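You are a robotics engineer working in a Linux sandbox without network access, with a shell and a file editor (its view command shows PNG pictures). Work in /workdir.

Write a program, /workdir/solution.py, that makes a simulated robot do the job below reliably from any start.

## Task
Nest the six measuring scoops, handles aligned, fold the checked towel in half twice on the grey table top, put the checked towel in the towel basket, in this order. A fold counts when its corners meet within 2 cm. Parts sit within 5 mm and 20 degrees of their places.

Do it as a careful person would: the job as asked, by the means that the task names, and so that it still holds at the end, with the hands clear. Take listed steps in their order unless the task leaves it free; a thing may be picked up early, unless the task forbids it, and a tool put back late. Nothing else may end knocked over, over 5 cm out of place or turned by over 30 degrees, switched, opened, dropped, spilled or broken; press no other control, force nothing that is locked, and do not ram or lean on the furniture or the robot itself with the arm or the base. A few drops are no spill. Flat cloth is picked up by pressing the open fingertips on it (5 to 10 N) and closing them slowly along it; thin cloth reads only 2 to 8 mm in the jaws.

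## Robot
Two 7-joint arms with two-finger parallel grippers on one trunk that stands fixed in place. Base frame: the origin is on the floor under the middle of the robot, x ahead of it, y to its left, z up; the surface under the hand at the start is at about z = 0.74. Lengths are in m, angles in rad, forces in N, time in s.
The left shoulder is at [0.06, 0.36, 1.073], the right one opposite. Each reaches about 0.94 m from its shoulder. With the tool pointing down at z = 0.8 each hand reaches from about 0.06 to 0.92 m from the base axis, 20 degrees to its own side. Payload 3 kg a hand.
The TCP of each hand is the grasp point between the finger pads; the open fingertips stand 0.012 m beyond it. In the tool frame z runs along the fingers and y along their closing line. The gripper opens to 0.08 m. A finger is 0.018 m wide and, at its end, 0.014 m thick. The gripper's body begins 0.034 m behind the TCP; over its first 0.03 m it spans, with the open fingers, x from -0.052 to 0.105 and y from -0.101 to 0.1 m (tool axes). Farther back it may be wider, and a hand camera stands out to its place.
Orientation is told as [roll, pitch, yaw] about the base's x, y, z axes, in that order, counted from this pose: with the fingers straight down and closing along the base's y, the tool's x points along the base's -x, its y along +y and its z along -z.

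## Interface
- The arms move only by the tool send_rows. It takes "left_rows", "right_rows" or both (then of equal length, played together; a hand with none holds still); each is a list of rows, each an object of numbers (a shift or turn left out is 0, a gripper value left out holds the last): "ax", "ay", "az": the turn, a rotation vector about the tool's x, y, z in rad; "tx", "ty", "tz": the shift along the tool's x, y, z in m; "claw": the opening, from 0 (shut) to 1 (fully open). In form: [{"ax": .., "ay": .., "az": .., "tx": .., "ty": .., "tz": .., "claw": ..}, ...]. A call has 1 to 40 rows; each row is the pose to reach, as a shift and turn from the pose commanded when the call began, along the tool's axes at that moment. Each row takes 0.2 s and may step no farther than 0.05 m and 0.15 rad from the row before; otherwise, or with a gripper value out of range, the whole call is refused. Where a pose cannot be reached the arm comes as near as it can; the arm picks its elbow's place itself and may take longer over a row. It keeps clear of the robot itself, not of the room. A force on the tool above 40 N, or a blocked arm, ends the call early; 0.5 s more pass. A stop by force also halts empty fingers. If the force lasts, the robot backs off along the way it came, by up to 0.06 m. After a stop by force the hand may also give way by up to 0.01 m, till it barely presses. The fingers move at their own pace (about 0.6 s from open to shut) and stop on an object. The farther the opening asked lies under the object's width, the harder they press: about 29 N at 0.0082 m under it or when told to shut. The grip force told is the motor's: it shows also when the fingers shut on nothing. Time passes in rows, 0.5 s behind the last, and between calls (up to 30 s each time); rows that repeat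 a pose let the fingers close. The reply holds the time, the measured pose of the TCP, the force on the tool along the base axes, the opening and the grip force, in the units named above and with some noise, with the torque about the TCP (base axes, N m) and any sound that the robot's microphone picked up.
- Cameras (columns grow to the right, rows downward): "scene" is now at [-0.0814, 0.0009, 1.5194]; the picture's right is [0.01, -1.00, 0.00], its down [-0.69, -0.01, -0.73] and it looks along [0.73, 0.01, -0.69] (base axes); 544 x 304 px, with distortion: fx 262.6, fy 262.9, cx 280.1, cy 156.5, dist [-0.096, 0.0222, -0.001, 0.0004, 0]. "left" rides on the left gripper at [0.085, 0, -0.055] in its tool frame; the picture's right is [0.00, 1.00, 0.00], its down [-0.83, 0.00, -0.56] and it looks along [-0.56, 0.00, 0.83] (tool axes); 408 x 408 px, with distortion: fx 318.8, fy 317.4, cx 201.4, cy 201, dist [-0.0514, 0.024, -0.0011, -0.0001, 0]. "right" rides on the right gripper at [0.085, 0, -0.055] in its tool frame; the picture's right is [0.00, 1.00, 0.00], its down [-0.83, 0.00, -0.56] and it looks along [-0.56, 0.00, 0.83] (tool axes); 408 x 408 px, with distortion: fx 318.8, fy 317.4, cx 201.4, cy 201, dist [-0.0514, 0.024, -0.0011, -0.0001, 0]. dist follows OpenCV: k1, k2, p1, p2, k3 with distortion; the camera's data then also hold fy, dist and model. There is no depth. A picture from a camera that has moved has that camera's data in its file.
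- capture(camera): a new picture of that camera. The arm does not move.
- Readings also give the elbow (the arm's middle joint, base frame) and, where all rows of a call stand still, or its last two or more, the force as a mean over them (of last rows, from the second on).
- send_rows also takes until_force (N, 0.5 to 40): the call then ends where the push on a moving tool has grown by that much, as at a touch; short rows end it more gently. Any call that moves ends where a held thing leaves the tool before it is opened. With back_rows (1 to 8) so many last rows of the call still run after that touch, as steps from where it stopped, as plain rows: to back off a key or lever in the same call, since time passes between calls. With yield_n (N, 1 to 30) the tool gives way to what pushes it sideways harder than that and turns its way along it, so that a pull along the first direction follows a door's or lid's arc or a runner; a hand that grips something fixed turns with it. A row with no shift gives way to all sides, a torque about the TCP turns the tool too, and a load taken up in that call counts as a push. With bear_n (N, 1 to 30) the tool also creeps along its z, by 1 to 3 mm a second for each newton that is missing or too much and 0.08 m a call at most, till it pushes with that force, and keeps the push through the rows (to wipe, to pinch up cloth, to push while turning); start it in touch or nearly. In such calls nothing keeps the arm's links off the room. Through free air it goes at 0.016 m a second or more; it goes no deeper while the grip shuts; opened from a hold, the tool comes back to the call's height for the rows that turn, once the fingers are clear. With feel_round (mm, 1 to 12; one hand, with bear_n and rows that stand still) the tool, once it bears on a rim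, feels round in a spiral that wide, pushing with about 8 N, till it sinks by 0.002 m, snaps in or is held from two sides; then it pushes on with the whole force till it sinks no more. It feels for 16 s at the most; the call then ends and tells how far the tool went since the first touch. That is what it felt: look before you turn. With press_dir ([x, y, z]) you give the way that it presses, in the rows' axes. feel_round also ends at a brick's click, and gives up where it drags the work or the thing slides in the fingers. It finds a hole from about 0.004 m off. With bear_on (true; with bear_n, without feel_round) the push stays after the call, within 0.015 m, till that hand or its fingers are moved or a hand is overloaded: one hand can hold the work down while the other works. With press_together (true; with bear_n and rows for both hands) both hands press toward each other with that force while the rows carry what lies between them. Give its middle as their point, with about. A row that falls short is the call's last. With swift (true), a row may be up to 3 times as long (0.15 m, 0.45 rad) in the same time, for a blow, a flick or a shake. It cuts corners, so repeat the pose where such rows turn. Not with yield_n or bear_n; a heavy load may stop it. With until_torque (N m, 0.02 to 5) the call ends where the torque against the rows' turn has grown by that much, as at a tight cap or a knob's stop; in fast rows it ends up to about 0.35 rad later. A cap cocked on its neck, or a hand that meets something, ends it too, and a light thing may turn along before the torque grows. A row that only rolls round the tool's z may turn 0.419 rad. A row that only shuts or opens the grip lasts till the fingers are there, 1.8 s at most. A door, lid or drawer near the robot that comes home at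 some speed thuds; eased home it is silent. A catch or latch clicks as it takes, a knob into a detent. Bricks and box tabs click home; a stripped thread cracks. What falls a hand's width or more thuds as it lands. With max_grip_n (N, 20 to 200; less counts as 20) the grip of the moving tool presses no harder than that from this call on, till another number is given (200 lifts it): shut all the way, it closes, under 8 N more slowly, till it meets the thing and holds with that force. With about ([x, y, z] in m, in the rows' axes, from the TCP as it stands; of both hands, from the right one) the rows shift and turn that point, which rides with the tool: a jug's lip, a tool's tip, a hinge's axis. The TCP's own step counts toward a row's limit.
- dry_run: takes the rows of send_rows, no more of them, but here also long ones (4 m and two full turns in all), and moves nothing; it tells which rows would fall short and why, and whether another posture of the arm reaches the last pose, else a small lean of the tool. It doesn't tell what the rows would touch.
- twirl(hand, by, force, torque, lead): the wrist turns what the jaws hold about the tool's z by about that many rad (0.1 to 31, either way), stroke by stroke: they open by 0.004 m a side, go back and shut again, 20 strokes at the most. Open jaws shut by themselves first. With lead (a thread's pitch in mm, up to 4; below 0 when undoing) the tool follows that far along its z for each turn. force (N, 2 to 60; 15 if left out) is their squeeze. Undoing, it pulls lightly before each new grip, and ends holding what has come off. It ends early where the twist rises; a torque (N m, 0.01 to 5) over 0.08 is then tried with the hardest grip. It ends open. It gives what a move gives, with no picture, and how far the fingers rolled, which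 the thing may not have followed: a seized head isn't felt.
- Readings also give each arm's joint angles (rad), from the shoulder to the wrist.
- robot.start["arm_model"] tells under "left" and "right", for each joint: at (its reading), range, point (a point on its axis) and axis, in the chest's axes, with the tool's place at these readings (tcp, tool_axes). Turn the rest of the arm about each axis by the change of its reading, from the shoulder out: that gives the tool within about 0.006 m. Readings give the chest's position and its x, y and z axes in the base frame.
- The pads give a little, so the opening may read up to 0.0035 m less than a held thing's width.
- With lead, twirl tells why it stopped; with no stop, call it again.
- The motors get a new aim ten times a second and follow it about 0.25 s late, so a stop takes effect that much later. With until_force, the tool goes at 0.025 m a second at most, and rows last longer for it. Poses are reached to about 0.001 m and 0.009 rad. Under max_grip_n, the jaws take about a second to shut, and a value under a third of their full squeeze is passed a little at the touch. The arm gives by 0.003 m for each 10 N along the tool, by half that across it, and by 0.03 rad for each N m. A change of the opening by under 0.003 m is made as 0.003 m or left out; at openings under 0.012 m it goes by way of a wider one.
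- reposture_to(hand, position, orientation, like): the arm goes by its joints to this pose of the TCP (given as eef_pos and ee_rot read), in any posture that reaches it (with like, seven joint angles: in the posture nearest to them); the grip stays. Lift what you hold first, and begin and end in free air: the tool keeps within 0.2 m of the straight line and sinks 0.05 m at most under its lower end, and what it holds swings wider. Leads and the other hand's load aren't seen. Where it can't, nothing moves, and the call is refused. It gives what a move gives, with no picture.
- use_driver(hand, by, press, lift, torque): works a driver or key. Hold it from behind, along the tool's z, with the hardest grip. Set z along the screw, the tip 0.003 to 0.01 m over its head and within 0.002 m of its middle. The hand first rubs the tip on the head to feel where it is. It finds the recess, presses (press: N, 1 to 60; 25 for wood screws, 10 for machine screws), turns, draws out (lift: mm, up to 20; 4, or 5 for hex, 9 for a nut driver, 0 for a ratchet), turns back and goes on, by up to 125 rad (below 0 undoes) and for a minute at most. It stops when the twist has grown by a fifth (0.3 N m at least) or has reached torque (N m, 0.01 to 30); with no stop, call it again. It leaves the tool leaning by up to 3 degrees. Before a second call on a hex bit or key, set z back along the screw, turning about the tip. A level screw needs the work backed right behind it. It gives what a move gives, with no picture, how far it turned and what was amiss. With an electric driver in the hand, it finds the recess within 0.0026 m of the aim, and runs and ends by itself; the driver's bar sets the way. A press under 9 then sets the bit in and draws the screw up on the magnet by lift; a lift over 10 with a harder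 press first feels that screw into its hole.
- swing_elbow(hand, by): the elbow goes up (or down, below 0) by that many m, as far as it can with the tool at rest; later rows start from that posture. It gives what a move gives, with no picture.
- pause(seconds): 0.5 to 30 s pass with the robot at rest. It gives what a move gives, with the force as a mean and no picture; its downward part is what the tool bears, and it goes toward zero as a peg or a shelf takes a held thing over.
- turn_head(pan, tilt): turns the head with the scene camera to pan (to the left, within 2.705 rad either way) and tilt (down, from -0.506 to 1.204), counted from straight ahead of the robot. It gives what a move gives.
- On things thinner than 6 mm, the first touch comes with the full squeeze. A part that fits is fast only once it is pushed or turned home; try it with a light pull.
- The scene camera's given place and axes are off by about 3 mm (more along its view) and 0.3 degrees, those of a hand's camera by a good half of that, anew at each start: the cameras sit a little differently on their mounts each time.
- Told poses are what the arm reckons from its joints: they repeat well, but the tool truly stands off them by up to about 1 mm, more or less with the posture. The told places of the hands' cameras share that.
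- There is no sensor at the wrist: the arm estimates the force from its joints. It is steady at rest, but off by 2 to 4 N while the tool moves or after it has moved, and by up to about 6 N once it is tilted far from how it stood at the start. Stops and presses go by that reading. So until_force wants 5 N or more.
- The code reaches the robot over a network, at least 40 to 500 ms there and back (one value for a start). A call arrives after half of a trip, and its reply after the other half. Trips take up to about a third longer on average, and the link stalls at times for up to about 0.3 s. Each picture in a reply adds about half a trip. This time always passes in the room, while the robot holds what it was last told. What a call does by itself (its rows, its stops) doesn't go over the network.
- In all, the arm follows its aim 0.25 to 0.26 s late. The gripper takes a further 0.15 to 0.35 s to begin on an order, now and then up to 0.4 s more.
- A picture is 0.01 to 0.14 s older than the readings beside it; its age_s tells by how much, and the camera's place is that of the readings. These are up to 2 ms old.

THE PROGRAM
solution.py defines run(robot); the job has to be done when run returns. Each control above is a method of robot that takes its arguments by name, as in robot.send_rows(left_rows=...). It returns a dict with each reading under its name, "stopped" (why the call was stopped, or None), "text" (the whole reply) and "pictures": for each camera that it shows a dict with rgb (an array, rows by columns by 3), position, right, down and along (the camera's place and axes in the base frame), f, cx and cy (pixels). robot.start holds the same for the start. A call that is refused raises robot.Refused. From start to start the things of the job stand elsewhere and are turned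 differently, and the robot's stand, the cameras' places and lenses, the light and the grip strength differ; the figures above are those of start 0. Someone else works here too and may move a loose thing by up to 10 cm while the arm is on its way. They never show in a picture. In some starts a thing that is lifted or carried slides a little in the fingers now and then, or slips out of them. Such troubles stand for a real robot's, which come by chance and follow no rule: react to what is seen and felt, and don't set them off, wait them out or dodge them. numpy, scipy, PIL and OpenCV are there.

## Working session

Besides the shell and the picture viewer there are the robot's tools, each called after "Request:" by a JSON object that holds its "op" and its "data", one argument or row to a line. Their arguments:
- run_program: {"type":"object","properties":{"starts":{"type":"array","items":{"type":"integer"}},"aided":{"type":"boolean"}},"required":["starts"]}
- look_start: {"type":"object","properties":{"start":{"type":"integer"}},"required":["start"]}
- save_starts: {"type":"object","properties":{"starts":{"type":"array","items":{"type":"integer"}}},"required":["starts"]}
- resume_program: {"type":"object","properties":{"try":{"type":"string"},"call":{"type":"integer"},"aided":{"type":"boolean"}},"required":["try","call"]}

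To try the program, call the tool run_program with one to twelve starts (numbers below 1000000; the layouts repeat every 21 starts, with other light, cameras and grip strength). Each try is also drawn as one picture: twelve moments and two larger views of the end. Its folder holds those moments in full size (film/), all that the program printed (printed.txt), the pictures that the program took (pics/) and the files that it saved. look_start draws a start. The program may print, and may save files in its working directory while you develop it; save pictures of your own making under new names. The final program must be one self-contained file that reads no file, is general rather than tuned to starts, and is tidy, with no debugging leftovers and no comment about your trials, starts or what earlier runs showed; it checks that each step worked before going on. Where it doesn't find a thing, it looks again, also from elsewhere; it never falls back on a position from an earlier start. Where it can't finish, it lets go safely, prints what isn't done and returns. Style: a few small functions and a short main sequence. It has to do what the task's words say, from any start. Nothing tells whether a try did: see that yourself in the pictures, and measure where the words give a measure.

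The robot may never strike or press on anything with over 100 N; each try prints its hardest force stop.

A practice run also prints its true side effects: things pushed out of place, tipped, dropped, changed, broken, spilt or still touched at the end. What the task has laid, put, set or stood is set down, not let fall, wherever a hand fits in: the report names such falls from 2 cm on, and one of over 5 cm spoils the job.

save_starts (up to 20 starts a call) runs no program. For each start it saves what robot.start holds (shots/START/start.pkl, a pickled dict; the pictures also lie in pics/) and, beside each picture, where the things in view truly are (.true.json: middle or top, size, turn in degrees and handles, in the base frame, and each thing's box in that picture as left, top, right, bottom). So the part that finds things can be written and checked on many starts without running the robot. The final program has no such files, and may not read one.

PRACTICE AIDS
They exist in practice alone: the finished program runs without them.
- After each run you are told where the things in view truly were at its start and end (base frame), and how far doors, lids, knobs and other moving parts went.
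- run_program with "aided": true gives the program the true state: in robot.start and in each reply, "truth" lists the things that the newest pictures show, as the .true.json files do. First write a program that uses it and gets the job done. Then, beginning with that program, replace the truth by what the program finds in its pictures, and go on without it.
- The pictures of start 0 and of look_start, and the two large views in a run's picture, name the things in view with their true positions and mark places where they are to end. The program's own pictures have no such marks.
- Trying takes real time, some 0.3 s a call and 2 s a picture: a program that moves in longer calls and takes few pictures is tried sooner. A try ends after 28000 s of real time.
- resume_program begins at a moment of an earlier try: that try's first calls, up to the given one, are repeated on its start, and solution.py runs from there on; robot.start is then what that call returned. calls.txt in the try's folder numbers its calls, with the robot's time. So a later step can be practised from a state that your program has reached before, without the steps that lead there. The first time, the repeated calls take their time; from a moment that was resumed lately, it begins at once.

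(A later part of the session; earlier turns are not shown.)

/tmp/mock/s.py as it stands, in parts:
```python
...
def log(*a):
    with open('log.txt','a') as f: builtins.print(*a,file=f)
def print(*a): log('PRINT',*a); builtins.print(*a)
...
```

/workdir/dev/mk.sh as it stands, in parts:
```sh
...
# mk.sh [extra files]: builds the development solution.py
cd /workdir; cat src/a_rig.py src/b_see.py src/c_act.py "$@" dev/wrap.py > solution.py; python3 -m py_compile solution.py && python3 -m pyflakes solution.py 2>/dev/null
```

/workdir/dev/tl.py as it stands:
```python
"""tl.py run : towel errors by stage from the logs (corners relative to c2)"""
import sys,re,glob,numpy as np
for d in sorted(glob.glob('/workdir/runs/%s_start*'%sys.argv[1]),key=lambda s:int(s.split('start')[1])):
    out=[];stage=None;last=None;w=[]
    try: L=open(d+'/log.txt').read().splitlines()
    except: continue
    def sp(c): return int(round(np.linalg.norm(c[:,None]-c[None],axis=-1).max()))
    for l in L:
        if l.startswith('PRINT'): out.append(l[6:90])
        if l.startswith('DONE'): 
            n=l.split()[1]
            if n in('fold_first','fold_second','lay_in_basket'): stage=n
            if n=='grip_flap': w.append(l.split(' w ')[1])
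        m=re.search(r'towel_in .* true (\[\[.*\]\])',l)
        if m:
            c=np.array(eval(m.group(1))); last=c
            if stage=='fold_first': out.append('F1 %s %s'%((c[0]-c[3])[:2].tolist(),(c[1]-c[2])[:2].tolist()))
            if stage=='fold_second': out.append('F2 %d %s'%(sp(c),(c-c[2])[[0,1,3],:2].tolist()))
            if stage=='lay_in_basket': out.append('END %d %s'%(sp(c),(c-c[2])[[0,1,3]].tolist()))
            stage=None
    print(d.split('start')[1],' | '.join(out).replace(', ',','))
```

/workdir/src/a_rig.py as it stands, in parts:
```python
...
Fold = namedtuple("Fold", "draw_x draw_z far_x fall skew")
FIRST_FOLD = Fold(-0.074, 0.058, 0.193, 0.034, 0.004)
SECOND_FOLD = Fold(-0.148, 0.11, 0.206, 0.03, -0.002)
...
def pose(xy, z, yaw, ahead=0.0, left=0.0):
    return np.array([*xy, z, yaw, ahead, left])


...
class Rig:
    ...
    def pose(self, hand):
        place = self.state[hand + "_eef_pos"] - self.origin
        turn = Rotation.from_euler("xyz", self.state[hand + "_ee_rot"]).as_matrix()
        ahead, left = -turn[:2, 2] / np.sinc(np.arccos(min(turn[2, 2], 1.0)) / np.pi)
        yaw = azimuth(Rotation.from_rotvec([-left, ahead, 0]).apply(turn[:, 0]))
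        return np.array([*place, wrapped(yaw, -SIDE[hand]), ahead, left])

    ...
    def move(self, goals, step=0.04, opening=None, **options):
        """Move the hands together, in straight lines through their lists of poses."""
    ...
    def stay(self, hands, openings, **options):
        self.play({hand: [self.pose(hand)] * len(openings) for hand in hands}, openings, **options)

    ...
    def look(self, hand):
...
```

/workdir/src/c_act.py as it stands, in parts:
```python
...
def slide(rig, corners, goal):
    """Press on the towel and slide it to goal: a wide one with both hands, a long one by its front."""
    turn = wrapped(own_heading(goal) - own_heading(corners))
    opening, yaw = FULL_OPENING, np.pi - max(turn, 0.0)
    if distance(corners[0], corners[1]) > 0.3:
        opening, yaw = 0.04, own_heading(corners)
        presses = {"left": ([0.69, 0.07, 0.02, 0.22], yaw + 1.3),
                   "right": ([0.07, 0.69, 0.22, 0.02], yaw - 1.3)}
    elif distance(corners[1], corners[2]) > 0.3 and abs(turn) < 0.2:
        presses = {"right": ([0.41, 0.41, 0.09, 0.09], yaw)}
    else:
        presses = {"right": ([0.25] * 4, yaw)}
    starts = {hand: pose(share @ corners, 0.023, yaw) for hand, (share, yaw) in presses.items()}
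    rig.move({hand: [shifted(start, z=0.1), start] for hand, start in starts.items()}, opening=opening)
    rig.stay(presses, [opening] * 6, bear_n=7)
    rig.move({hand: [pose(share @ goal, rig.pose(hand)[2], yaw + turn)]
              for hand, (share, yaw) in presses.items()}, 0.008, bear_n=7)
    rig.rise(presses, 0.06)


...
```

View /tmp/a.png

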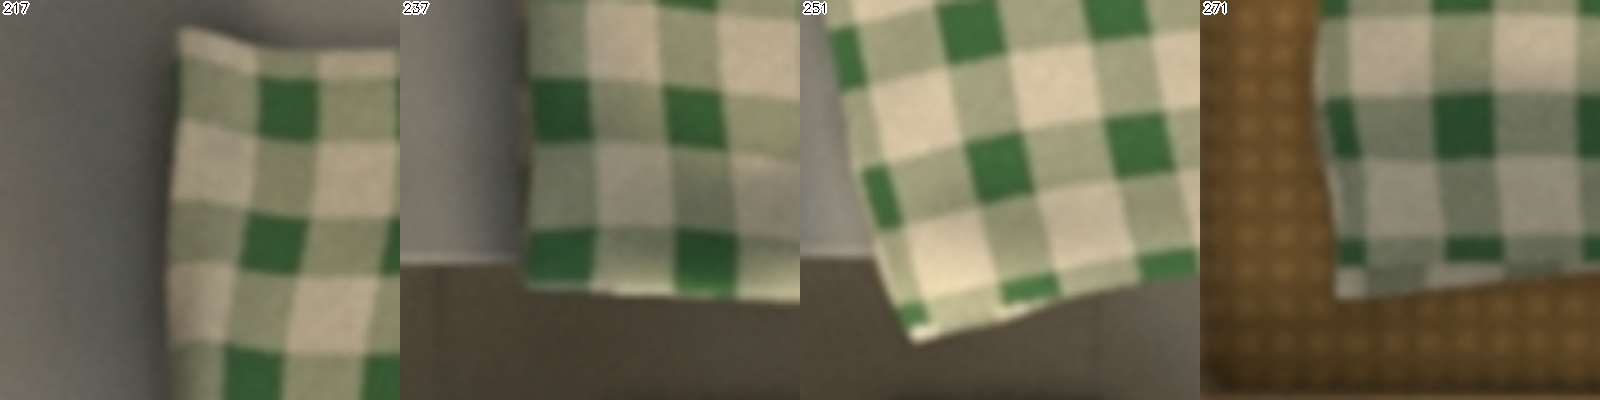

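```bash
cd /workdir; python3 - <<'E'
import glob,re,numpy as np
def sp(c): return int(round(np.linalg.norm(c[:,None]-c[None],axis=-1).max()))
for f in sorted(glob.glob('runs/04[019]_*/log.txt')+glob.glob('runs/039_*/log.txt')):
    L=open(f).read().splitlines()
    k=[i for i,l in enumerate(L) if l.startswith('DONE lay_in')]
    if not k: continue
    T=lambda ls:[np.array(eval(m.group(1))) for m in (re.search(r'towel_in .* true (\[\[.*\]\])',l) for l in ls) if m]
    b=T(L[:k[0]])[-1]; e=T(L[k[0]:]); 
    if not e: continue
    e=e[0]; w=[l for l in L[:k[0]] if 'widths' in l][-3:]
    print(f[5:-8],'x',b[:,0],'z',b[:,2],'spread',sp(b),'->',sp(e),'c3-c0',e[3]-e[0],'c2-c0',e[2]-e[0],[x.split()[1] for x in w])
E
```

```text
039_start20 x [-29 -27 -30 -24] z [-5 -1  0 -4] spread 9 -> 8 c3-c0 [ 5  4 -1] c2-c0 [4 6 4] ['[0.0046]', '[0.0044]', '[0.0044]']
039_start23 x [-28 -26 -29 -18] z [-2  1  2 -2] spread 14 -> 10 c3-c0 [ 7 -7 -2] c2-c0 [ 6 -1  3] ['[0.0043]', '[0.0043]', '[0.0043]']
039_start24 x [-30 -25 -25 -25] z [-6 -1  0 -6] spread 21 -> 19 c3-c0 [  1 -13  -1] c2-c0 [13  1  5] ['[0.0041]', '[0.004]', '[0.004]']
039_start26 x [-25 -22 -27 -17] z [-3  1  1 -2] spread 11 -> 8 c3-c0 [ 8  2 -1] c2-c0 [4 1 4] ['[0.0044]', '[0.0042]', '[0.0042]']
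039_start29 x [-21 -20 -26 -16] z [1 2 3 0] spread 10 -> 9 c3-c0 [ 6  7 -1] c2-c0 [-2  8  3] ['[0.0042]', '[0.004]', '[0.004]']
039_start32 x [-25 -19 -26 -16] z [-1  2  3 -1] spread 11 -> 13 c3-c0 [ 9  3 -1] c2-c0 [7 1 4] ['[0.0043]', '[0.0041]', '[0.0041]']
039_start35 x [-27 -26 -30 -22] z [-2  0  1 -3] spread 9 -> 13 c3-c0 [ 3  0 -2] c2-c0 [ 0 -6  3] ['[0.0045]', '[0.0042]', '[0.0042]']
039_start41 x [-28 -26 -29 -21] z [-4 -1  0 -4] spread 11 -> 9 c3-c0 [ 3 -5 -2] c2-c0 [ 1 -6  3] ['[0.0043]', '[0.0043]', '[0.0043]']
039_start44 x [-26 -23 -29 -18] z [-3  1  1 -3] spread 13 -> 11 c3-c0 [ 9  4 -1] c2-c0 [ 4 -5  4] ['[0.0042]', '[0.004]', '[0.004]']
039_start47 x [-25 -21 -28 -16] z [-1  2  3 -1] spread 13 -> 11 c3-c0 [ 8  2 -1] c2-c0 [ 0 -4  3] ['[0.0044]', '[0.0041]', '[0.0041]']
039_start49 x [-26 -23 -29 -17] z [-3  0  0 -2] spread 12 -> 10 c3-c0 [ 9  2 -1] c2-c0 [4 0 4] ['[0.0043]', '[0.0043]', '[0.0043]']
039_start52 x [-25 -24 -27 -16] z [-1  2  3 -1] spread 12 -> 9 c3-c0 [ 7 -6 -1] c2-c0 [ 1 -2  3] ['[0.0046]', '[0.0043]', '[0.0043]']
041_start21 x [-28 -22 -28 -20] z [-3  2  3 -2] spread 9 -> 11 c3-c0 [ 6  7 -3] c2-c0 [6 0 4] ['[0.0042]', '[0.0042]', '[0.0042]']
041_start22 x [-29 -27 -29 -24] z [-3  0  2 -4] spread 8 -> 8 c3-c0 [ 3 -2 -2] c2-c0 [ 1 -3  3] ['[0.0049]', '[0.0046]', '[0.0046]']
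041_start25 x [-30 -26 -29 -20] z [-3  2  2 -2] spread 12 -> 10 c3-c0 [ 8 -5 -1] c2-c0 [ 6 -7  4] ['[0.0044]', '[0.004]', '[0.004]']
041_start30 x [-24 -23 -28 -18] z [ 0  2  3 -1] spread 11 -> 9 c3-c0 [ 4 -2 -2] c2-c0 [-1 -4  3] ['[0.0045]', '[0.0042]', '[0.0042]']
041_start33 x [-24 -25 -29 -18] z [-1  1  2 -2] spread 12 -> 10 c3-c0 [ 4 -2 -2] c2-c0 [-4 -5  3] ['[0.0043]', '[0.0042]', '[0.0042]']
041_start34 x [-24 -20 -26 -16] z [-1  2  2 -1] spread 11 -> 9 c3-c0 [ 8  5 -1] c2-c0 [3 0 3] ['[0.0046]', '[0.0041]', '[0.0041]']
041_start36 x [-24 -26 -28 -16] z [-1  2  3 -1] spread 14 -> 8 c3-c0 [ 4 -4 -2] c2-c0 [1 1 3] ['[0.0046]', '[0.0046]', '[0.0046]']
041_start37 x [-27 -20 -27 -18] z [-4  1  2 -3] spread 11 -> 11 c3-c0 [ 7  2 -1] c2-c0 [6 3 4] ['[0.0043]', '[0.0041]', '[0.0041]']
041_start39 x [-24 -24 -29 -18] z [ 0  1  2 -1] spread 12 -> 9 c3-c0 [ 4  1 -2] c2-c0 [-1 -1  3] ['[0.0048]', '[0.0044]', '[0.0044]']
041_start40 x [-28 -24 -27 -24] z [-4  0  1 -4] spread 8 -> 9 c3-c0 [ 2 -1 -2] c2-c0 [ 5 -1  3] ['[0.0041]', '[0.0041]', '[0.0041]']
049_start15 x [-30 -24 -27 -25] z [-4  1  2 -4] spread 9 -> 11 c3-c0 [ 3  2 -1] c2-c0 [ 6 -1  4] ['[0.0045]', '[0.0042]', '[0.0042]']
049_start78 x [-30 -25 -29 -25] z [-1  1  2 -4] spread 10 -> 11 c3-c0 [ 1  1 -1] c2-c0 [ 0 -6  3] ['[0.0046]', '[0.0042]', '[0.0042]']
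```

```bash
cd /workdir; python3 dev/tl.py 039 | cut -c1-170; python3 dev/tl.py 041 | cut -c1-170; grep -E "flat|corner" runs/039_start24/log.txt | cut -c1-200
```

```text
20 F1 [-2,6] [-8,8] | F2 9 [[0,6],[-2,6],[-6,5]] | END 8 [[-4,-6,-4],[1,-7,-2],[1,-2,-5]]
23 F1 [8,7] [3,12] | F2 13 [[0,0],[-3,-1],[-9,9]] | END 10 [[-6,1,-3],[1,0,-2],[1,-6,-5]]
24 F1 [14,3] [-3,5] | F2 19 [[7,3],[0,3],[5,18]] | END 19 [[-13,-1,-5],[-3,-2,-2],[-12,-14,-6]]
26 F1 [0,7] [-5,10] | F2 12 [[-1,3],[-5,3],[-11,2]] | END 8 [[-4,-1,-4],[4,-1,-2],[4,1,-5]]
29 F1 [-4,6] [-10,10] | F2 13 [[-4,7],[-5,7],[-12,2]] | END 9 [[2,-8,-3],[4,-7,-1],[8,-1,-4]]
32 F1 [0,7] [-5,13] | F2 12 [[-1,3],[-7,2],[-11,2]] | END 13 [[-7,-1,-4],[6,-2,-2],[2,2,-5]]
35 Trying to nest the purple scoop: it is not in the jaws. | F1 [4,3] [-9,6] | F2 9 [[-6,-4],[-4,5],[-8,1]] | END 13 [[0,6,-3],[1,-6,-2],[3,6,-5]]
41 F1 [8,3] [-2,8] | F2 10 [[-2,-5],[-2,2],[-6,4]] | END 9 [[-1,6,-3],[2,-2,-2],[2,1,-5]]
44 F1 [2,7] [-1,12] | Trying to fold the towel again: the left hand cannot reach its place. | Trying to fold the towel again: the left hand cannot reach its place. | F2 1
47 Trying to nest the red scoop: it is not in the jaws. | F1 [2,8] [1,13] | F2 14 [[-4,-4],[-7,-1],[-13,-3]] | END 11 [[0,4,-3],[7,2,-1],[8,6,-4]]
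49 F1 [0,9] [1,14] | F2 14 [[-2,1],[-7,-1],[-13,0]] | END 10 [[-4,0,-4],[6,-1,-2],[5,2,-5]]
52 Trying to nest the orange scoop: the fingers met something. | F1 [4,8] [2,11] | F2 13 [[-4,-1],[-4,-2],[-12,3]] | END 9 [[-1,2,-3],[3,2,-1],[6,-4,-4]]
21 F1 [0,7] [-4,10] | F2 11 [[1,2],[-6,2],[-10,0]] | END 11 [[-6,0,-4],[5,-2,-2],[0,7,-7]]
22 Trying to nest the orange scoop: stopped in row 5 (left hand): the held thing left t | F1 [4,4] [-8,6] | F2 8 [[-2,-4],[-2,4],[-6,1]] | END 8 [[-1,3,-3],[1,-5,-2],[2,1
25 F1 [8,8] [3,12] | F2 12 [[0,-5],[-4,-4],[-10,2]] | END 10 [[-6,7,-4],[2,3,-1],[2,2,-5]]
27 Trying to nest the purple scoop: stopped in row 29 (left hand): the held thing left  | Trying to nest the purple scoop: the purple scoop is nowhere to be seen upright.
30 Trying to nest the purple scoop: the fingers met something. | F1 [2,4] [-5,9] | F2 14 [[-5,-1],[-4,5],[-12,2]] | END 9 [[1,4,-3],[3,-5,-1],[5,2,-5]]
33 Trying to nest the purple scoop: it is not in the jaws. | F1 [4,5] [-5,8] | F2 14 [[-7,-4],[-5,3],[-13,0]] | END 10 [[4,5,-3],[3,-3,-2],[8,3,-5]]
34 F1 [-2,9] [-6,11] | F2 13 [[-2,1],[-6,2],[-12,-2]] | END 9 [[-3,0,-3],[6,-1,-1],[5,5,-4]]
36 F1 [4,8] [3,10] | F2 14 [[-5,1],[-3,-1],[-11,7]] | END 8 [[-1,-1,-3],[1,0,-2],[3,-5,-5]]
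37 F1 [0,8] [-1,13] | F2 10 [[2,4],[-7,1],[-8,3]] | END 11 [[-6,-3,-4],[5,-1,-2],[1,-1,-5]]
39 F1 [0,5] [-8,7] | F2 13 [[-7,-2],[-4,5],[-12,-2]] | END 9 [[1,1,-3],[1,-6,-2],[5,2,-5]]
40 F1 [2,4] [-8,7] | F2 7 [[1,1],[-3,6],[-3,3]] | END 9 [[-5,1,-3],[1,-6,-2],[-3,0,-5]]
44 Trying to nest the red scoop: stopped in row 5 (left hand): the held thing left the  | Trying to nest the red scoop: the red scoop is nowhere to be seen upright. | Try
  flat 22 t=190 towel_in [[37, 166], [71, -254], [385, -239], [355, 180]] [319, 421, 314, 420] true [[36, 167, 1], [68, -255, 1], [385, -241, 1], [352, 181, 2]] top 0.743
  flat 23 t=194 basket_in [[73, -317], [73, -561], [349, -560], [350, -314]] [277, 244, 276, 246] 
  flat 24 t=221 towel_in [[-11, 164], [-9, -255], [301, -268], [306, 151]] [317, 419, 310, 420] true [[-12, 164, -4], [-15, -256, -2], [300, -269, 1], [302, 154, 2]] top 0.743
  flat 25 t=246 towel_in [[-12, 162], [-12, -257], [297, -270], [303, 148]] [315, 419, 309, 418] true [[-13, 162, -7], [-18, -258, -4], [297, -272, 1], [300, 151, 2]] top 0.743
  corner 26 left [-15, 160] expected [-12, 162] [[-13, 162, -7], [-18, -258, -4], [297, -272, 1], [300, 151, 2]]
  corner 27 right [-14, -255] expected [-12, -257] [[-13, 162, -7], [-18, -258, -4], [297, -272, 1], [300, 151, 2]]
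  corner 28 left [186, 148] expected [193, 148] [[113, 151, 76], [113, -261, 83], [204, -274, 1], [182, 149, 2]]
  corner 29 right [200, -270] expected [193, -270] [[113, 151, 76], [113, -261, 83], [204, -274, 1], [182, 149, 2]]
  flat 30 t=292 towel_in [[57, -287], [209, -276], [192, 147], [37, 130]] [418, 153, 424, 156] true [[194, 147, 2], [207, -273, 3], [210, -278, 1], [180, 144, 1]] top 0.757
  flat 31 t=307 towel_in [[22, 75], [30, -79], [425, -61], [424, 88]] [402, 154, 396, 149] true [[454, -69, 2], [36, -77, 3], [31, -81, 1], [450, -56, 1]] top 0.757
  flat 32 t=318 towel_in [[-18, 75], [-17, -78], [411, -82], [400, 75]] [418, 153, 427, 157] true [[411, -85, 2], [-10, -76, 2], [-15, -79, -2], [408, -71, 1]] top 0.757
  corner 33 right [-19, -82] expected [-17, -78] [[411, -85, 2], [-10, -76, 2], [-15, -79, -2], [408, -71, 1]]
  corner 34 right [194, -96] expected [206, -86] [[198, -95, 1], [129, -81, 103], [129, -83, 106], [196, -80, 1]]
  flat 35 t=360 towel_in [[-5, -104], [206, -96], [212, 67], [-8, 63]] [167, 211, 163, 220] true [[209, -93, 2], [202, -93, 4], [202, -96, 5], [207, -78, 1]] top 0.765
  flat 36 t=378 towel_in [[210, 73], [9, 13], [48, -145], [255, -85]] [164, 209, 163, 215] true [[9, 7, 2], [14, 9, 4], [14, 12, 5], [14, -7, 1]] top 0.763
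  flat 37 t=390 towel_in [[170, 70], [-30, 13], [5, -147], [213, -88]] [163, 208, 164, 216] true [[-30, 6, -6], [-25, 7, -1], [-25, 11, 0], [-25, -9, -6]] top 0.763
  flat 38 t=393 basket_in [[73, -317], [74, -562], [349, -561], [350, -316]] [277, 245, 275, 245] 
  flat 39 t=435 basket_in [[73, -317], [74, -561], [349, -561], [350, -315]] [277, 244, 275, 246] 
  flat 40 t=437 towel_in [[108, -360], [111, -519], [322, -517], [319, -356]] [211, 159, 211, 161] true [[107, -364, 6], [117, -365, 9], [120, -363, 11], [108, -377, 5]] top 0.767
```

```bash
cd /workdir; python3 - <<'E'
def sub(p,a,b):
    s=open(p).read(); assert s.count(a)==1,(p,a,s.count(a)); open(p,'w').write(s.replace(a,b))
sub('src/a_rig.py','FIRST_FOLD = Fold(-0.074, 0.058, 0.193, 0.034, 0.004)','FIRST_FOLD = Fold(-0.074, 0.058, 0.193, (0.0375, 0.033), 0.004)')
sub('src/c_act.py','rig.stay(presses, [opening] * 6, bear_n=7)','rig.stay(presses, [opening] * 11, bear_n=7)')
E
dev/mk.sh; python3 dev/mock.py | tail -1
cat > dev/x11.py <<'E'

def nest_scoops(rig):
    rig.move({"right": [pose((0.0, -0.3), 0.3, np.pi)]})
    rig.move({"left": [pose((0.07, 0.3), 0.32, 0.0, left=0.15)]})
    rig.look("left")
show_nested_ = None
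E
dev/mk.sh dev/x11.py; sed -i "s/^traced('nest_scoops',lambda o,\*a: show_nested.*$//" solution.py; python3 -m py_compile solution.py
```

```text
ok 212 calls 447.69999999999993 s
```

Request:
{"op": "run_program", "data": {
  "starts": [24,78,23,25,29,32,41,47,49,52,37,40],
  "aided": true
}}

```text
start 24: the program ran to its end; ended at 249 s after 100 calls; force stops 0; side effects: none; picture: runs/050_start24/film.png
truly, at the start (base frame, m): orange measuring scoop middle [0.735, 0.281, 0.769], turned 90.0 degrees; yellow measuring scoop middle [0.835, 0.276, 0.769], turned 90.0 degrees; purple measuring scoop middle [0.785, 0.358, 0.769], turned -90.0 degrees; red measuring scoop middle [0.677, 0.362, 0.769], turned -90.0 degrees; blue measuring scoop middle [0.589, 0.373, 0.768], turned -90.0 degrees; checked towel middle [0.726, -0.04, 0.741], its own corners [[0.548, 0.167, 0.741], [0.581, -0.255, 0.741], [0.897, -0.241, 0.741], [0.864, 0.181, 0.742]], 100% lying open; grey table top top [0.78, -0.06, 0.74], turned -90.0 degrees; towel basket top [0.723, -0.44, 0.744], turned -90.0 degrees; door lever middle [0.389, 0.622, 1.021], turned to -0.0 degrees (shut 0.0, open 40.0); teal measuring scoop middle [0.625, 0.285, 0.769], turned 90.0 degrees; towel basket middle [0.723, -0.44, 0.76], turned -90.0 degrees; draining tray middle [0.723, 0.315, 0.747], turned -90.0 degrees
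truly, at the end (base frame, m): orange measuring scoop middle [0.735, 0.281, 0.769], turned 90.0 degrees; yellow measuring scoop middle [0.835, 0.276, 0.769], turned 90.0 degrees; purple measuring scoop middle [0.785, 0.358, 0.769], turned -90.0 degrees; red measuring scoop middle [0.677, 0.362, 0.769], turned -90.0 degrees; blue measuring scoop middle [0.589, 0.373, 0.768], turned -90.0 degrees; checked towel middle [0.725, -0.43, 0.748], its own corners [[0.617, -0.361, 0.747], [0.626, -0.368, 0.748], [0.624, -0.364, 0.75], [0.619, -0.362, 0.745]], 27% lying open; grey table top top [0.78, -0.06, 0.74], turned -90.0 degrees; towel basket top [0.723, -0.44, 0.744], turned -90.0 degrees; teal measuring scoop middle [0.625, 0.285, 0.769], turned 90.0 degrees; draining tray middle [0.723, 0.315, 0.747], turned -90.0 degrees; door lever middle [0.389, 0.622, 1.021], turned to -0.0 degrees (shut 0.0, open 40.0); towel basket middle [0.723, -0.44, 0.76], turned -90.0 degrees
truly, parts that move: door lever turns from 0 (shut) to 40 (open) degrees: -0 at the start, -0 to -0 on the way, -0 at the end

start 78: the program ran to its end; ended at 245 s after 100 calls; force stops 0; side effects: none; picture: runs/050_start78/film.png
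truly, at the start (base frame, m): orange measuring scoop middle [0.735, 0.281, 0.769], turned 90.0 degrees; yellow measuring scoop middle [0.835, 0.276, 0.769], turned 90.0 degrees; purple measuring scoop middle [0.785, 0.358, 0.769], turned -90.0 degrees; red measuring scoop middle [0.677, 0.362, 0.769], turned -90.0 degrees; blue measuring scoop middle [0.589, 0.373, 0.768], turned -90.0 degrees; checked towel middle [0.733, -0.043, 0.741], its own corners [[0.551, 0.16, 0.741], [0.592, -0.261, 0.741], [0.908, -0.241, 0.741], [0.867, 0.181, 0.742]], 100% lying open; grey table top top [0.78, -0.06, 0.74], turned -90.0 degrees; towel basket top [0.723, -0.44, 0.744], turned -90.0 degrees; teal measuring scoop middle [0.625, 0.285, 0.769], turned 90.0 degrees; door lever middle [0.389, 0.622, 1.021], turned to -0.0 degrees (shut 0.0, open 40.0); towel basket middle [0.723, -0.44, 0.76], turned -90.0 degrees; draining tray middle [0.723, 0.315, 0.747], turned -90.0 degrees
truly, at the end (base frame, m): orange measuring scoop middle [0.735, 0.281, 0.769], turned 90.0 degrees; yellow measuring scoop middle [0.835, 0.276, 0.769], turned 90.0 degrees; purple measuring scoop middle [0.785, 0.358, 0.769], turned -90.0 degrees; red measuring scoop middle [0.677, 0.362, 0.769], turned -90.0 degrees; blue measuring scoop middle [0.589, 0.373, 0.768], turned -90.0 degrees; checked towel middle [0.73, -0.432, 0.749], its own corners [[0.622, -0.363, 0.747], [0.633, -0.368, 0.749], [0.627, -0.368, 0.75], [0.63, -0.362, 0.745]], 27% lying open; grey table top top [0.78, -0.06, 0.74], turned -90.0 degrees; towel basket top [0.723, -0.44, 0.744], turned -90.0 degrees; teal measuring scoop middle [0.625, 0.285, 0.769], turned 90.0 degrees; draining tray middle [0.723, 0.315, 0.747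], turned -90.0 degrees; door lever middle [0.389, 0.622, 1.021], turned to -0.0 degrees (shut 0.0, open 40.0); towel basket middle [0.723, -0.44, 0.76], turned -90.0 degrees
truly, parts that move: door lever turns from 0 (shut) to 40 (open) degrees: -0 at the start, -0 to -0 on the way, -0 at the end

start 23: the program ran to its end; ended at 257 s after 102 calls; force stops 0; side effects: none; picture: runs/050_start23/film.png
truly, at the start (base frame, m): orange measuring scoop middle [0.735, 0.231, 0.769], turned 90.0 degrees; yellow measuring scoop middle [0.835, 0.226, 0.769], turned 90.0 degrees; purple measuring scoop middle [0.785, 0.308, 0.769], turned -90.0 degrees; red measuring scoop middle [0.677, 0.312, 0.769], turned -90.0 degrees; blue measuring scoop middle [0.589, 0.323, 0.768], turned -90.0 degrees; checked towel middle [0.782, -0.121, 0.741], its own corners [[0.616, 0.095, 0.741], [0.626, -0.328, 0.741], [0.942, -0.331, 0.741], [0.932, 0.092, 0.742]], 100% lying open; grey table top top [0.78, -0.11, 0.74], turned -90.0 degrees; towel basket top [0.723, -0.49, 0.744], turned -90.0 degrees; teal measuring scoop middle [0.625, 0.235, 0.769], turned 90.0 degrees; door lever middle [0.389, 0.572, 1.021], turned to -0.0 degrees (shut 0.0, open 40.0); draining tray middle [0.723, 0.265, 0.747], turned -90.0 degrees
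truly, at the end (base frame, m): orange measuring scoop middle [0.735, 0.231, 0.769], turned 90.0 degrees; yellow measuring scoop middle [0.835, 0.226, 0.769], turned 90.0 degrees; purple measuring scoop middle [0.785, 0.308, 0.769], turned -90.0 degrees; red measuring scoop middle [0.677, 0.312, 0.769], turned -90.0 degrees; blue measuring scoop middle [0.589, 0.323, 0.768], turned -90.0 degrees; checked towel middle [0.725, -0.483, 0.748], its own corners [[0.622, -0.412, 0.747], [0.626, -0.417, 0.748], [0.625, -0.412, 0.75], [0.625, -0.412, 0.745]], 26% lying open; grey table top top [0.78, -0.11, 0.74], turned -90.0 degrees; towel basket top [0.723, -0.49, 0.744], turned -90.0 degrees; teal measuring scoop middle [0.625, 0.235, 0.769], turned 90.0 degrees; draining tray middle [0.723, 0.265, 0.747], turned -90.0 degrees; door lever middle [0.389, 0.572, 1.021], turned to -0.0 degrees (shut 0.0, open 40.0); towel basket middle [0.723, -0.49, 0.76], turned -90.0 degrees
truly, parts that move: door lever turns from 0 (shut) to 40 (open) degrees: -0 at the start, -0 to -0 on the way, -0 at the end

start 25: the program ran to its end; ended at 239 s after 102 calls; force stops 0; side effects: none; picture: runs/050_start25/film.png
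truly, at the start (base frame, m): orange measuring scoop middle [0.735, 0.231, 0.769], turned 90.0 degrees; yellow measuring scoop middle [0.835, 0.226, 0.769], turned 90.0 degrees; purple measuring scoop middle [0.785, 0.308, 0.769], turned -90.0 degrees; red measuring scoop middle [0.677, 0.312, 0.769], turned -90.0 degrees; blue measuring scoop middle [0.589, 0.323, 0.768], turned -90.0 degrees; checked towel middle [0.704, -0.132, 0.741], its own corners [[0.529, 0.077, 0.741], [0.556, -0.345, 0.741], [0.872, -0.335, 0.741], [0.845, 0.087, 0.742]], 100% lying open; grey table top top [0.78, -0.11, 0.74], turned -90.0 degrees; towel basket top [0.723, -0.49, 0.744], turned -90.0 degrees; door lever middle [0.389, 0.572, 1.021], turned to -0.0 degrees (shut 0.0, open 40.0); teal measuring scoop middle [0.625, 0.235, 0.769], turned 90.0 degrees; draining tray middle [0.723, 0.265, 0.747], turned -90.0 degrees; door middle [0.1, 0.572, 0.999], turned to 0.0 degrees (shut 0.0, open 100.0)
truly, at the end (base frame, m): orange measuring scoop middle [0.735, 0.231, 0.769], turned 90.0 degrees; yellow measuring scoop middle [0.835, 0.226, 0.769], turned 90.0 degrees; purple measuring scoop middle [0.785, 0.308, 0.769], turned -90.0 degrees; red measuring scoop middle [0.677, 0.312, 0.769], turned -90.0 degrees; blue measuring scoop middle [0.589, 0.323, 0.768], turned -90.0 degrees; checked towel middle [0.727, -0.489, 0.749], its own corners [[0.629, -0.414, 0.747], [0.625, -0.418, 0.748], [0.624, -0.413, 0.749], [0.632, -0.42, 0.745]], 26% lying open; grey table top top [0.78, -0.11, 0.74], turned -90.0 degrees; towel basket top [0.723, -0.49, 0.744], turned -90.0 degrees; teal measuring scoop middle [0.625, 0.235, 0.769], turned 90.0 degrees; draining tray middle [0.723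, 0.265, 0.747], turned -90.0 degrees; door lever middle [0.389, 0.572, 1.021], turned to -0.0 degrees (shut 0.0, open 40.0); towel basket middle [0.723, -0.49, 0.76], turned -90.0 degrees
truly, parts that move: door lever turns from 0 (shut) to 40 (open) degrees: -0 at the start, -0 to -0 on the way, -0 at the end; door turns from 0 (shut) to 100 (open) degrees: 0 at the start, 0 to 0 on the way, 0 at the end

start 29: the program ran to its end; ended at 238 s after 102 calls; force stops 0; side effects: none; picture: runs/050_start29/film.png
truly, at the start (base frame, m): orange measuring scoop middle [0.735, 0.381, 0.769], turned 90.0 degrees; yellow measuring scoop middle [0.835, 0.377, 0.769], turned 90.0 degrees; purple measuring scoop middle [0.785, 0.458, 0.769], turned -90.0 degrees; red measuring scoop middle [0.677, 0.462, 0.769], turned -90.0 degrees; blue measuring scoop middle [0.589, 0.473, 0.768], turned -90.0 degrees; checked towel middle [0.767, 0.025, 0.741], its own corners [[0.6, 0.241, 0.741], [0.611, -0.182, 0.741], [0.927, -0.184, 0.741], [0.916, 0.239, 0.742]], 100% lying open; grey table top top [0.78, 0.04, 0.74], turned -90.0 degrees; towel basket top [0.723, -0.34, 0.744], turned -90.0 degrees; door lever middle [0.389, 0.722, 1.021], turned to -0.0 degrees (shut 0.0, open 40.0); teal measuring scoop middle [0.625, 0.386, 0.769], turned 90.0 degrees
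truly, at the end (base frame, m): orange measuring scoop middle [0.735, 0.381, 0.769], turned 90.0 degrees; yellow measuring scoop middle [0.835, 0.377, 0.769], turned 90.0 degrees; purple measuring scoop middle [0.785, 0.458, 0.769], turned -90.0 degrees; red measuring scoop middle [0.677, 0.462, 0.769], turned -90.0 degrees; blue measuring scoop middle [0.589, 0.473, 0.768], turned -90.0 degrees; checked towel middle [0.728, -0.333, 0.749], its own corners [[0.622, -0.27, 0.746], [0.632, -0.263, 0.748], [0.623, -0.262, 0.749], [0.633, -0.266, 0.745]], 27% lying open; grey table top top [0.78, 0.04, 0.74], turned -90.0 degrees; towel basket top [0.723, -0.34, 0.744], turned -90.0 degrees; teal measuring scoop middle [0.625, 0.386, 0.769], turned 90.0 degrees; draining tray middle [0.723, 0.415, 0.747], turned -90.0 degrees; door lever middle [0.389, 0.722, 1.021], turned to -0.0 degrees (shut 0.0, open 40.0); towel basket middle [0.723, -0.34, 0.76], turned -90.0 degrees
truly, parts that move: door lever turns from 0 (shut) to 40 (open) degrees: -0 at the start, -0 to -0 on the way, -0 at the end

start 32: the program ran to its end; ended at 231 s after 100 calls; force stops 0; side effects: none; picture: runs/050_start32/film.png
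truly, at the start (base frame, m): orange measuring scoop middle [0.735, 0.231, 0.769], turned 90.0 degrees; yellow measuring scoop middle [0.835, 0.226, 0.769], turned 90.0 degrees; purple measuring scoop middle [0.785, 0.308, 0.769], turned -90.0 degrees; red measuring scoop middle [0.677, 0.312, 0.769], turned -90.0 degrees; blue measuring scoop middle [0.589, 0.323, 0.768], turned -90.0 degrees; checked towel middle [0.709, -0.113, 0.741], its own corners [[0.544, 0.104, 0.741], [0.551, -0.319, 0.741], [0.868, -0.324, 0.741], [0.86, 0.099, 0.742]], 100% lying open; grey table top top [0.78, -0.11, 0.74], turned -90.0 degrees; towel basket top [0.723, -0.49, 0.744], turned -90.0 degrees; teal measuring scoop middle [0.625, 0.235, 0.769], turned 90.0 degrees; draining tray middle [0.723, 0.265, 0.747], turned -90.0 degrees; door lever middle [0.389, 0.572, 1.021], turned to -0.0 degrees (shut 0.0, open 40.0)
truly, at the end (base frame, m): orange measuring scoop middle [0.735, 0.231, 0.769], turned 90.0 degrees; yellow measuring scoop middle [0.835, 0.226, 0.769], turned 90.0 degrees; purple measuring scoop middle [0.785, 0.308, 0.769], turned -90.0 degrees; red measuring scoop middle [0.677, 0.312, 0.769], turned -90.0 degrees; blue measuring scoop middle [0.589, 0.323, 0.768], turned -90.0 degrees; checked towel middle [0.727, -0.488, 0.748], its own corners [[0.62, -0.419, 0.746], [0.634, -0.413, 0.748], [0.628, -0.412, 0.75], [0.632, -0.416, 0.745]], 27% lying open; grey table top top [0.78, -0.11, 0.74], turned -90.0 degrees; towel basket top [0.723, -0.49, 0.744], turned -90.0 degrees; teal measuring scoop middle [0.625, 0.235, 0.769], turned 90.0 degrees; draining tray middle [0.723, 0.265, 0.747], turned -90.0 degrees; door lever middle [0.389, 0.572, 1.021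], turned to -0.0 degrees (shut 0.0, open 40.0); towel basket middle [0.723, -0.49, 0.76], turned -90.0 degrees
truly, parts that move: door lever turns from 0 (shut) to 40 (open) degrees: -0 at the start, -0 to -0 on the way, -0 at the end

start 41: the program ran to its end; ended at 250 s after 102 calls; force stops 0; side effects: none; picture: runs/050_start41/film.png
truly, at the start (base frame, m): orange measuring scoop middle [0.735, 0.381, 0.769], turned 90.0 degrees; yellow measuring scoop middle [0.835, 0.377, 0.769], turned 90.0 degrees; purple measuring scoop middle [0.785, 0.458, 0.769], turned -90.0 degrees; red measuring scoop middle [0.677, 0.462, 0.769], turned -90.0 degrees; blue measuring scoop middle [0.589, 0.473, 0.768], turned -90.0 degrees; checked towel middle [0.748, 0.018, 0.741], its own corners [[0.574, 0.228, 0.741], [0.6, -0.195, 0.741], [0.916, -0.186, 0.741], [0.89, 0.237, 0.742]], 100% lying open; grey table top top [0.78, 0.04, 0.74], turned -90.0 degrees; towel basket top [0.723, -0.34, 0.744], turned -90.0 degrees; teal measuring scoop middle [0.625, 0.386, 0.769], turned 90.0 degrees; door lever middle [0.389, 0.722, 1.021], turned to -0.0 degrees (shut 0.0, open 40.0); draining tray middle [0.723, 0.415, 0.747], turned -90.0 degrees
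truly, at the end (base frame, m): orange measuring scoop middle [0.735, 0.381, 0.769], turned 90.0 degrees; yellow measuring scoop middle [0.835, 0.377, 0.769], turned 90.0 degrees; purple measuring scoop middle [0.785, 0.458, 0.769], turned -90.0 degrees; red measuring scoop middle [0.677, 0.462, 0.769], turned -90.0 degrees; blue measuring scoop middle [0.589, 0.473, 0.768], turned -90.0 degrees; checked towel middle [0.731, -0.334, 0.749], its own corners [[0.625, -0.269, 0.746], [0.634, -0.263, 0.748], [0.627, -0.263, 0.749], [0.635, -0.265, 0.745]], 27% lying open; grey table top top [0.78, 0.04, 0.74], turned -90.0 degrees; towel basket top [0.723, -0.34, 0.744], turned -90.0 degrees; teal measuring scoop middle [0.625, 0.386, 0.769], turned 90.0 degrees; draining tray middle [0.723, 0.415, 0.747], turned -90.0 degrees; door lever middle [0.389, 0.722, 1.021], turned to -0.0 degrees (shut 0.0, open 40.0); towel basket middle [0.723, -0.34, 0.76], turned -90.0 degrees
truly, parts that move: door lever turns from 0 (shut) to 40 (open) degrees: -0 at the start, -0 to -0 on the way, -0 at the end

start 47: the program ran to its end; ended at 231 s after 100 calls; force stops 0; side effects: none; picture: runs/050_start47/film.png
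truly, at the start (base frame, m): orange measuring scoop middle [0.735, 0.281, 0.769], turned 90.0 degrees; yellow measuring scoop middle [0.835, 0.276, 0.769], turned 90.0 degrees; purple measuring scoop middle [0.785, 0.358, 0.769], turned -90.0 degrees; red measuring scoop middle [0.677, 0.362, 0.769], turned -90.0 degrees; blue measuring scoop middle [0.589, 0.373, 0.768], turned -90.0 degrees; checked towel middle [0.777, -0.064, 0.741], its own corners [[0.618, 0.157, 0.741], [0.614, -0.266, 0.741], [0.93, -0.279, 0.741], [0.933, 0.145, 0.742]], 100% lying open; grey table top top [0.78, -0.06, 0.74], turned -90.0 degrees; towel basket top [0.723, -0.44, 0.744], turned -90.0 degrees; teal measuring scoop middle [0.625, 0.285, 0.769], turned 90.0 degrees; draining tray middle [0.723, 0.315, 0.747], turned -90.0 degrees; door lever middle [0.389, 0.622, 1.021], turned to -0.0 degrees (shut 0.0, open 40.0)
truly, at the end (base frame, m): orange measuring scoop middle [0.735, 0.281, 0.769], turned 90.0 degrees; yellow measuring scoop middle [0.835, 0.276, 0.769], turned 90.0 degrees; purple measuring scoop middle [0.785, 0.358, 0.769], turned -90.0 degrees; red measuring scoop middle [0.677, 0.362, 0.769], turned -90.0 degrees; blue measuring scoop middle [0.589, 0.373, 0.768], turned -90.0 degrees; checked towel middle [0.729, -0.432, 0.75], its own corners [[0.62, -0.365, 0.746], [0.628, -0.369, 0.748], [0.625, -0.367, 0.75], [0.628, -0.367, 0.745]], 26% lying open; grey table top top [0.78, -0.06, 0.74], turned -90.0 degrees; towel basket top [0.723, -0.44, 0.744], turned -90.0 degrees; teal measuring scoop middle [0.625, 0.285, 0.769], turned 90.0 degrees; draining tray middle [0.723, 0.315, 0.747], turned -90.0 degrees; door lever middle [0.389, 0.622, 1.021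], turned to -0.0 degrees (shut 0.0, open 40.0); towel basket middle [0.723, -0.44, 0.76], turned -90.0 degrees
truly, parts that move: door lever turns from 0 (shut) to 40 (open) degrees: -0 at the start, -0 to -0 on the way, -0 at the end

start 49: the program ran to its end; ended at 234 s after 102 calls; force stops 0; side effects: none; picture: runs/050_start49/film.png
truly, at the start (base frame, m): orange measuring scoop middle [0.735, 0.381, 0.769], turned 90.0 degrees; yellow measuring scoop middle [0.835, 0.376, 0.769], turned 90.0 degrees; purple measuring scoop middle [0.785, 0.458, 0.769], turned -90.0 degrees; red measuring scoop middle [0.677, 0.462, 0.769], turned -90.0 degrees; blue measuring scoop middle [0.589, 0.473, 0.768], turned -90.0 degrees; checked towel middle [0.706, 0.058, 0.741], its own corners [[0.524, 0.261, 0.741], [0.566, -0.16, 0.741], [0.881, -0.139, 0.741], [0.84, 0.282, 0.742]], 100% lying open; grey table top top [0.781, 0.04, 0.74], turned -90.0 degrees; towel basket top [0.723, -0.34, 0.744], turned -90.0 degrees; door lever middle [0.389, 0.722, 1.021], turned to -0.0 degrees (shut 0.0, open 40.0); teal measuring scoop middle [0.625, 0.385, 0.769], turned 90.0 degrees; draining tray middle [0.723, 0.415, 0.747], turned -90.0 degrees
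truly, at the end (base frame, m): orange measuring scoop middle [0.735, 0.381, 0.769], turned 90.0 degrees; yellow measuring scoop middle [0.835, 0.376, 0.769], turned 90.0 degrees; purple measuring scoop middle [0.785, 0.458, 0.769], turned -90.0 degrees; red measuring scoop middle [0.677, 0.462, 0.769], turned -90.0 degrees; blue measuring scoop middle [0.589, 0.473, 0.768], turned -90.0 degrees; checked towel middle [0.727, -0.335, 0.749], its own corners [[0.621, -0.265, 0.746], [0.634, -0.26, 0.748], [0.626, -0.262, 0.749], [0.632, -0.26, 0.745]], 27% lying open; grey table top top [0.781, 0.04, 0.74], turned -90.0 degrees; towel basket top [0.723, -0.34, 0.744], turned -90.0 degrees; teal measuring scoop middle [0.625, 0.385, 0.769], turned 90.0 degrees; draining tray middle [0.723, 0.415, 0.747], turned -90.0 degrees; door lever middle [0.389, 0.722, 1.021], turned to -0.0 degrees (shut 0.0, open 40.0); towel basket middle [0.723, -0.34, 0.76], turned -90.0 degrees
truly, parts that move: door lever turns from 0 (shut) to 40 (open) degrees: -0 at the start, -0 to -0 on the way, -0 at the end

start 52: the program ran to its end; ended at 231 s after 102 calls; force stops 0; side effects: none; picture: runs/050_start52/film.png
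truly, at the start (base frame, m): orange measuring scoop middle [0.735, 0.231, 0.769], turned 90.0 degrees; yellow measuring scoop middle [0.835, 0.227, 0.769], turned 90.0 degrees; purple measuring scoop middle [0.785, 0.308, 0.769], turned -90.0 degrees; red measuring scoop middle [0.677, 0.312, 0.769], turned -90.0 degrees; blue measuring scoop middle [0.589, 0.323, 0.768], turned -90.0 degrees; checked towel middle [0.696, -0.115, 0.741], its own corners [[0.52, 0.094, 0.741], [0.549, -0.329, 0.741], [0.865, -0.317, 0.741], [0.836, 0.105, 0.742]], 100% lying open; grey table top top [0.78, -0.11, 0.74], turned -90.0 degrees; towel basket top [0.723, -0.49, 0.744], turned -90.0 degrees; teal measuring scoop middle [0.625, 0.236, 0.769], turned 90.0 degrees; draining tray middle [0.723, 0.265, 0.747], turned -90.0 degrees; door lever middle [0.389, 0.572, 1.021], turned to -0.0 degrees (shut 0.0, open 40.0)
truly, at the end (base frame, m): orange measuring scoop middle [0.735, 0.231, 0.769], turned 90.0 degrees; yellow measuring scoop middle [0.835, 0.227, 0.769], turned 90.0 degrees; purple measuring scoop middle [0.785, 0.308, 0.769], turned -90.0 degrees; red measuring scoop middle [0.677, 0.312, 0.769], turned -90.0 degrees; blue measuring scoop middle [0.589, 0.323, 0.768], turned -90.0 degrees; checked towel middle [0.73, -0.489, 0.748], its own corners [[0.631, -0.416, 0.746], [0.632, -0.422, 0.748], [0.63, -0.413, 0.75], [0.634, -0.413, 0.745]], 27% lying open; grey table top top [0.78, -0.11, 0.74], turned -90.0 degrees; towel basket top [0.723, -0.49, 0.744], turned -90.0 degrees; teal measuring scoop middle [0.625, 0.236, 0.769], turned 90.0 degrees; draining tray middle [0.723, 0.265, 0.747], turned -90.0 degrees; door lever middle [0.389, 0.572, 1.021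], turned to -0.0 degrees (shut 0.0, open 40.0); towel basket middle [0.723, -0.49, 0.76], turned -90.0 degrees
truly, parts that move: door lever turns from 0 (shut) to 40 (open) degrees: -0 at the start, -0 to -0 on the way, -0 at the end

start 37: the program ran to its end; ended at 251 s after 100 calls; force stops 0; side effects: none; picture: runs/050_start37/film.png
truly, at the start (base frame, m): orange measuring scoop middle [0.735, 0.281, 0.769], turned 90.0 degrees; yellow measuring scoop middle [0.835, 0.276, 0.769], turned 90.0 degrees; purple measuring scoop middle [0.785, 0.358, 0.769], turned -90.0 degrees; red measuring scoop middle [0.677, 0.362, 0.769], turned -90.0 degrees; blue measuring scoop middle [0.589, 0.373, 0.768], turned -90.0 degrees; checked towel middle [0.732, -0.063, 0.741], its own corners [[0.587, 0.168, 0.741], [0.557, -0.254, 0.741], [0.871, -0.287, 0.741], [0.902, 0.135, 0.742]], 100% lying open; grey table top top [0.78, -0.06, 0.74], turned -90.0 degrees; towel basket top [0.723, -0.44, 0.744], turned -90.0 degrees; door lever middle [0.389, 0.622, 1.021], turned to -0.0 degrees (shut 0.0, open 40.0); teal measuring scoop middle [0.625, 0.285, 0.769], turned 90.0 degrees; draining tray middle [0.723, 0.315, 0.747], turned -90.0 degrees
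truly, at the end (base frame, m): orange measuring scoop middle [0.735, 0.281, 0.769], turned 90.0 degrees; yellow measuring scoop middle [0.835, 0.276, 0.769], turned 90.0 degrees; purple measuring scoop middle [0.785, 0.358, 0.769], turned -90.0 degrees; red measuring scoop middle [0.677, 0.362, 0.769], turned -90.0 degrees; blue measuring scoop middle [0.589, 0.373, 0.768], turned -90.0 degrees; checked towel middle [0.728, -0.439, 0.749], its own corners [[0.623, -0.371, 0.746], [0.629, -0.369, 0.748], [0.625, -0.364, 0.749], [0.63, -0.367, 0.745]], 27% lying open; grey table top top [0.78, -0.06, 0.74], turned -90.0 degrees; towel basket top [0.723, -0.44, 0.744], turned -90.0 degrees; teal measuring scoop middle [0.625, 0.285, 0.769], turned 90.0 degrees; draining tray middle [0.723, 0.315, 0.747], turned -90.0 degrees; door lever middle [0.389, 0.622, 1.021], turned to -0.0 degrees (shut 0.0, open 40.0); towel basket middle [0.723, -0.44, 0.76], turned -90.0 degrees
truly, parts that move: door lever turns from 0 (shut) to 40 (open) degrees: -0 at the start, -0 to -0 on the way, -0 at the end

start 40: the program ran to its end; ended at 240 s after 100 calls; force stops 0; side effects: none; picture: runs/050_start40/film.png
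truly, at the start (base frame, m): orange measuring scoop middle [0.735, 0.281, 0.769], turned 90.0 degrees; yellow measuring scoop middle [0.835, 0.276, 0.769], turned 90.0 degrees; purple measuring scoop middle [0.785, 0.358, 0.769], turned -90.0 degrees; red measuring scoop middle [0.677, 0.362, 0.769], turned -90.0 degrees; blue measuring scoop middle [0.589, 0.373, 0.768], turned -90.0 degrees; checked towel middle [0.765, -0.077, 0.741], its own corners [[0.599, 0.139, 0.741], [0.609, -0.284, 0.741], [0.925, -0.287, 0.741], [0.915, 0.136, 0.742]], 100% lying open; grey table top top [0.78, -0.06, 0.74], turned -90.0 degrees; towel basket top [0.723, -0.44, 0.744], turned -90.0 degrees; door lever middle [0.389, 0.622, 1.021], turned to -0.0 degrees (shut 0.0, open 40.0); teal measuring scoop middle [0.625, 0.285, 0.769], turned 90.0 degrees; draining tray middle [0.723, 0.315, 0.747], turned -90.0 degrees
truly, at the end (base frame, m): orange measuring scoop middle [0.735, 0.281, 0.769], turned 90.0 degrees; yellow measuring scoop middle [0.835, 0.276, 0.769], turned 90.0 degrees; purple measuring scoop middle [0.785, 0.358, 0.769], turned -90.0 degrees; red measuring scoop middle [0.677, 0.362, 0.769], turned -90.0 degrees; blue measuring scoop middle [0.589, 0.373, 0.768], turned -90.0 degrees; checked towel middle [0.728, -0.438, 0.748], its own corners [[0.625, -0.366, 0.746], [0.63, -0.37, 0.748], [0.628, -0.364, 0.749], [0.628, -0.361, 0.746]], 27% lying open; grey table top top [0.78, -0.06, 0.74], turned -90.0 degrees; towel basket top [0.723, -0.44, 0.744], turned -90.0 degrees; teal measuring scoop middle [0.625, 0.285, 0.769], turned 90.0 degrees; draining tray middle [0.723, 0.315, 0.747], turned -90.0 degrees; door lever middle [0.389, 0.622, 1.021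], turned to -0.0 degrees (shut 0.0, open 40.0); towel basket middle [0.723, -0.44, 0.76], turned -90.0 degrees
truly, parts that move: door lever turns from 0 (shut) to 40 (open) degrees: -0 at the start, -0 to -0 on the way, -0 at the end
```

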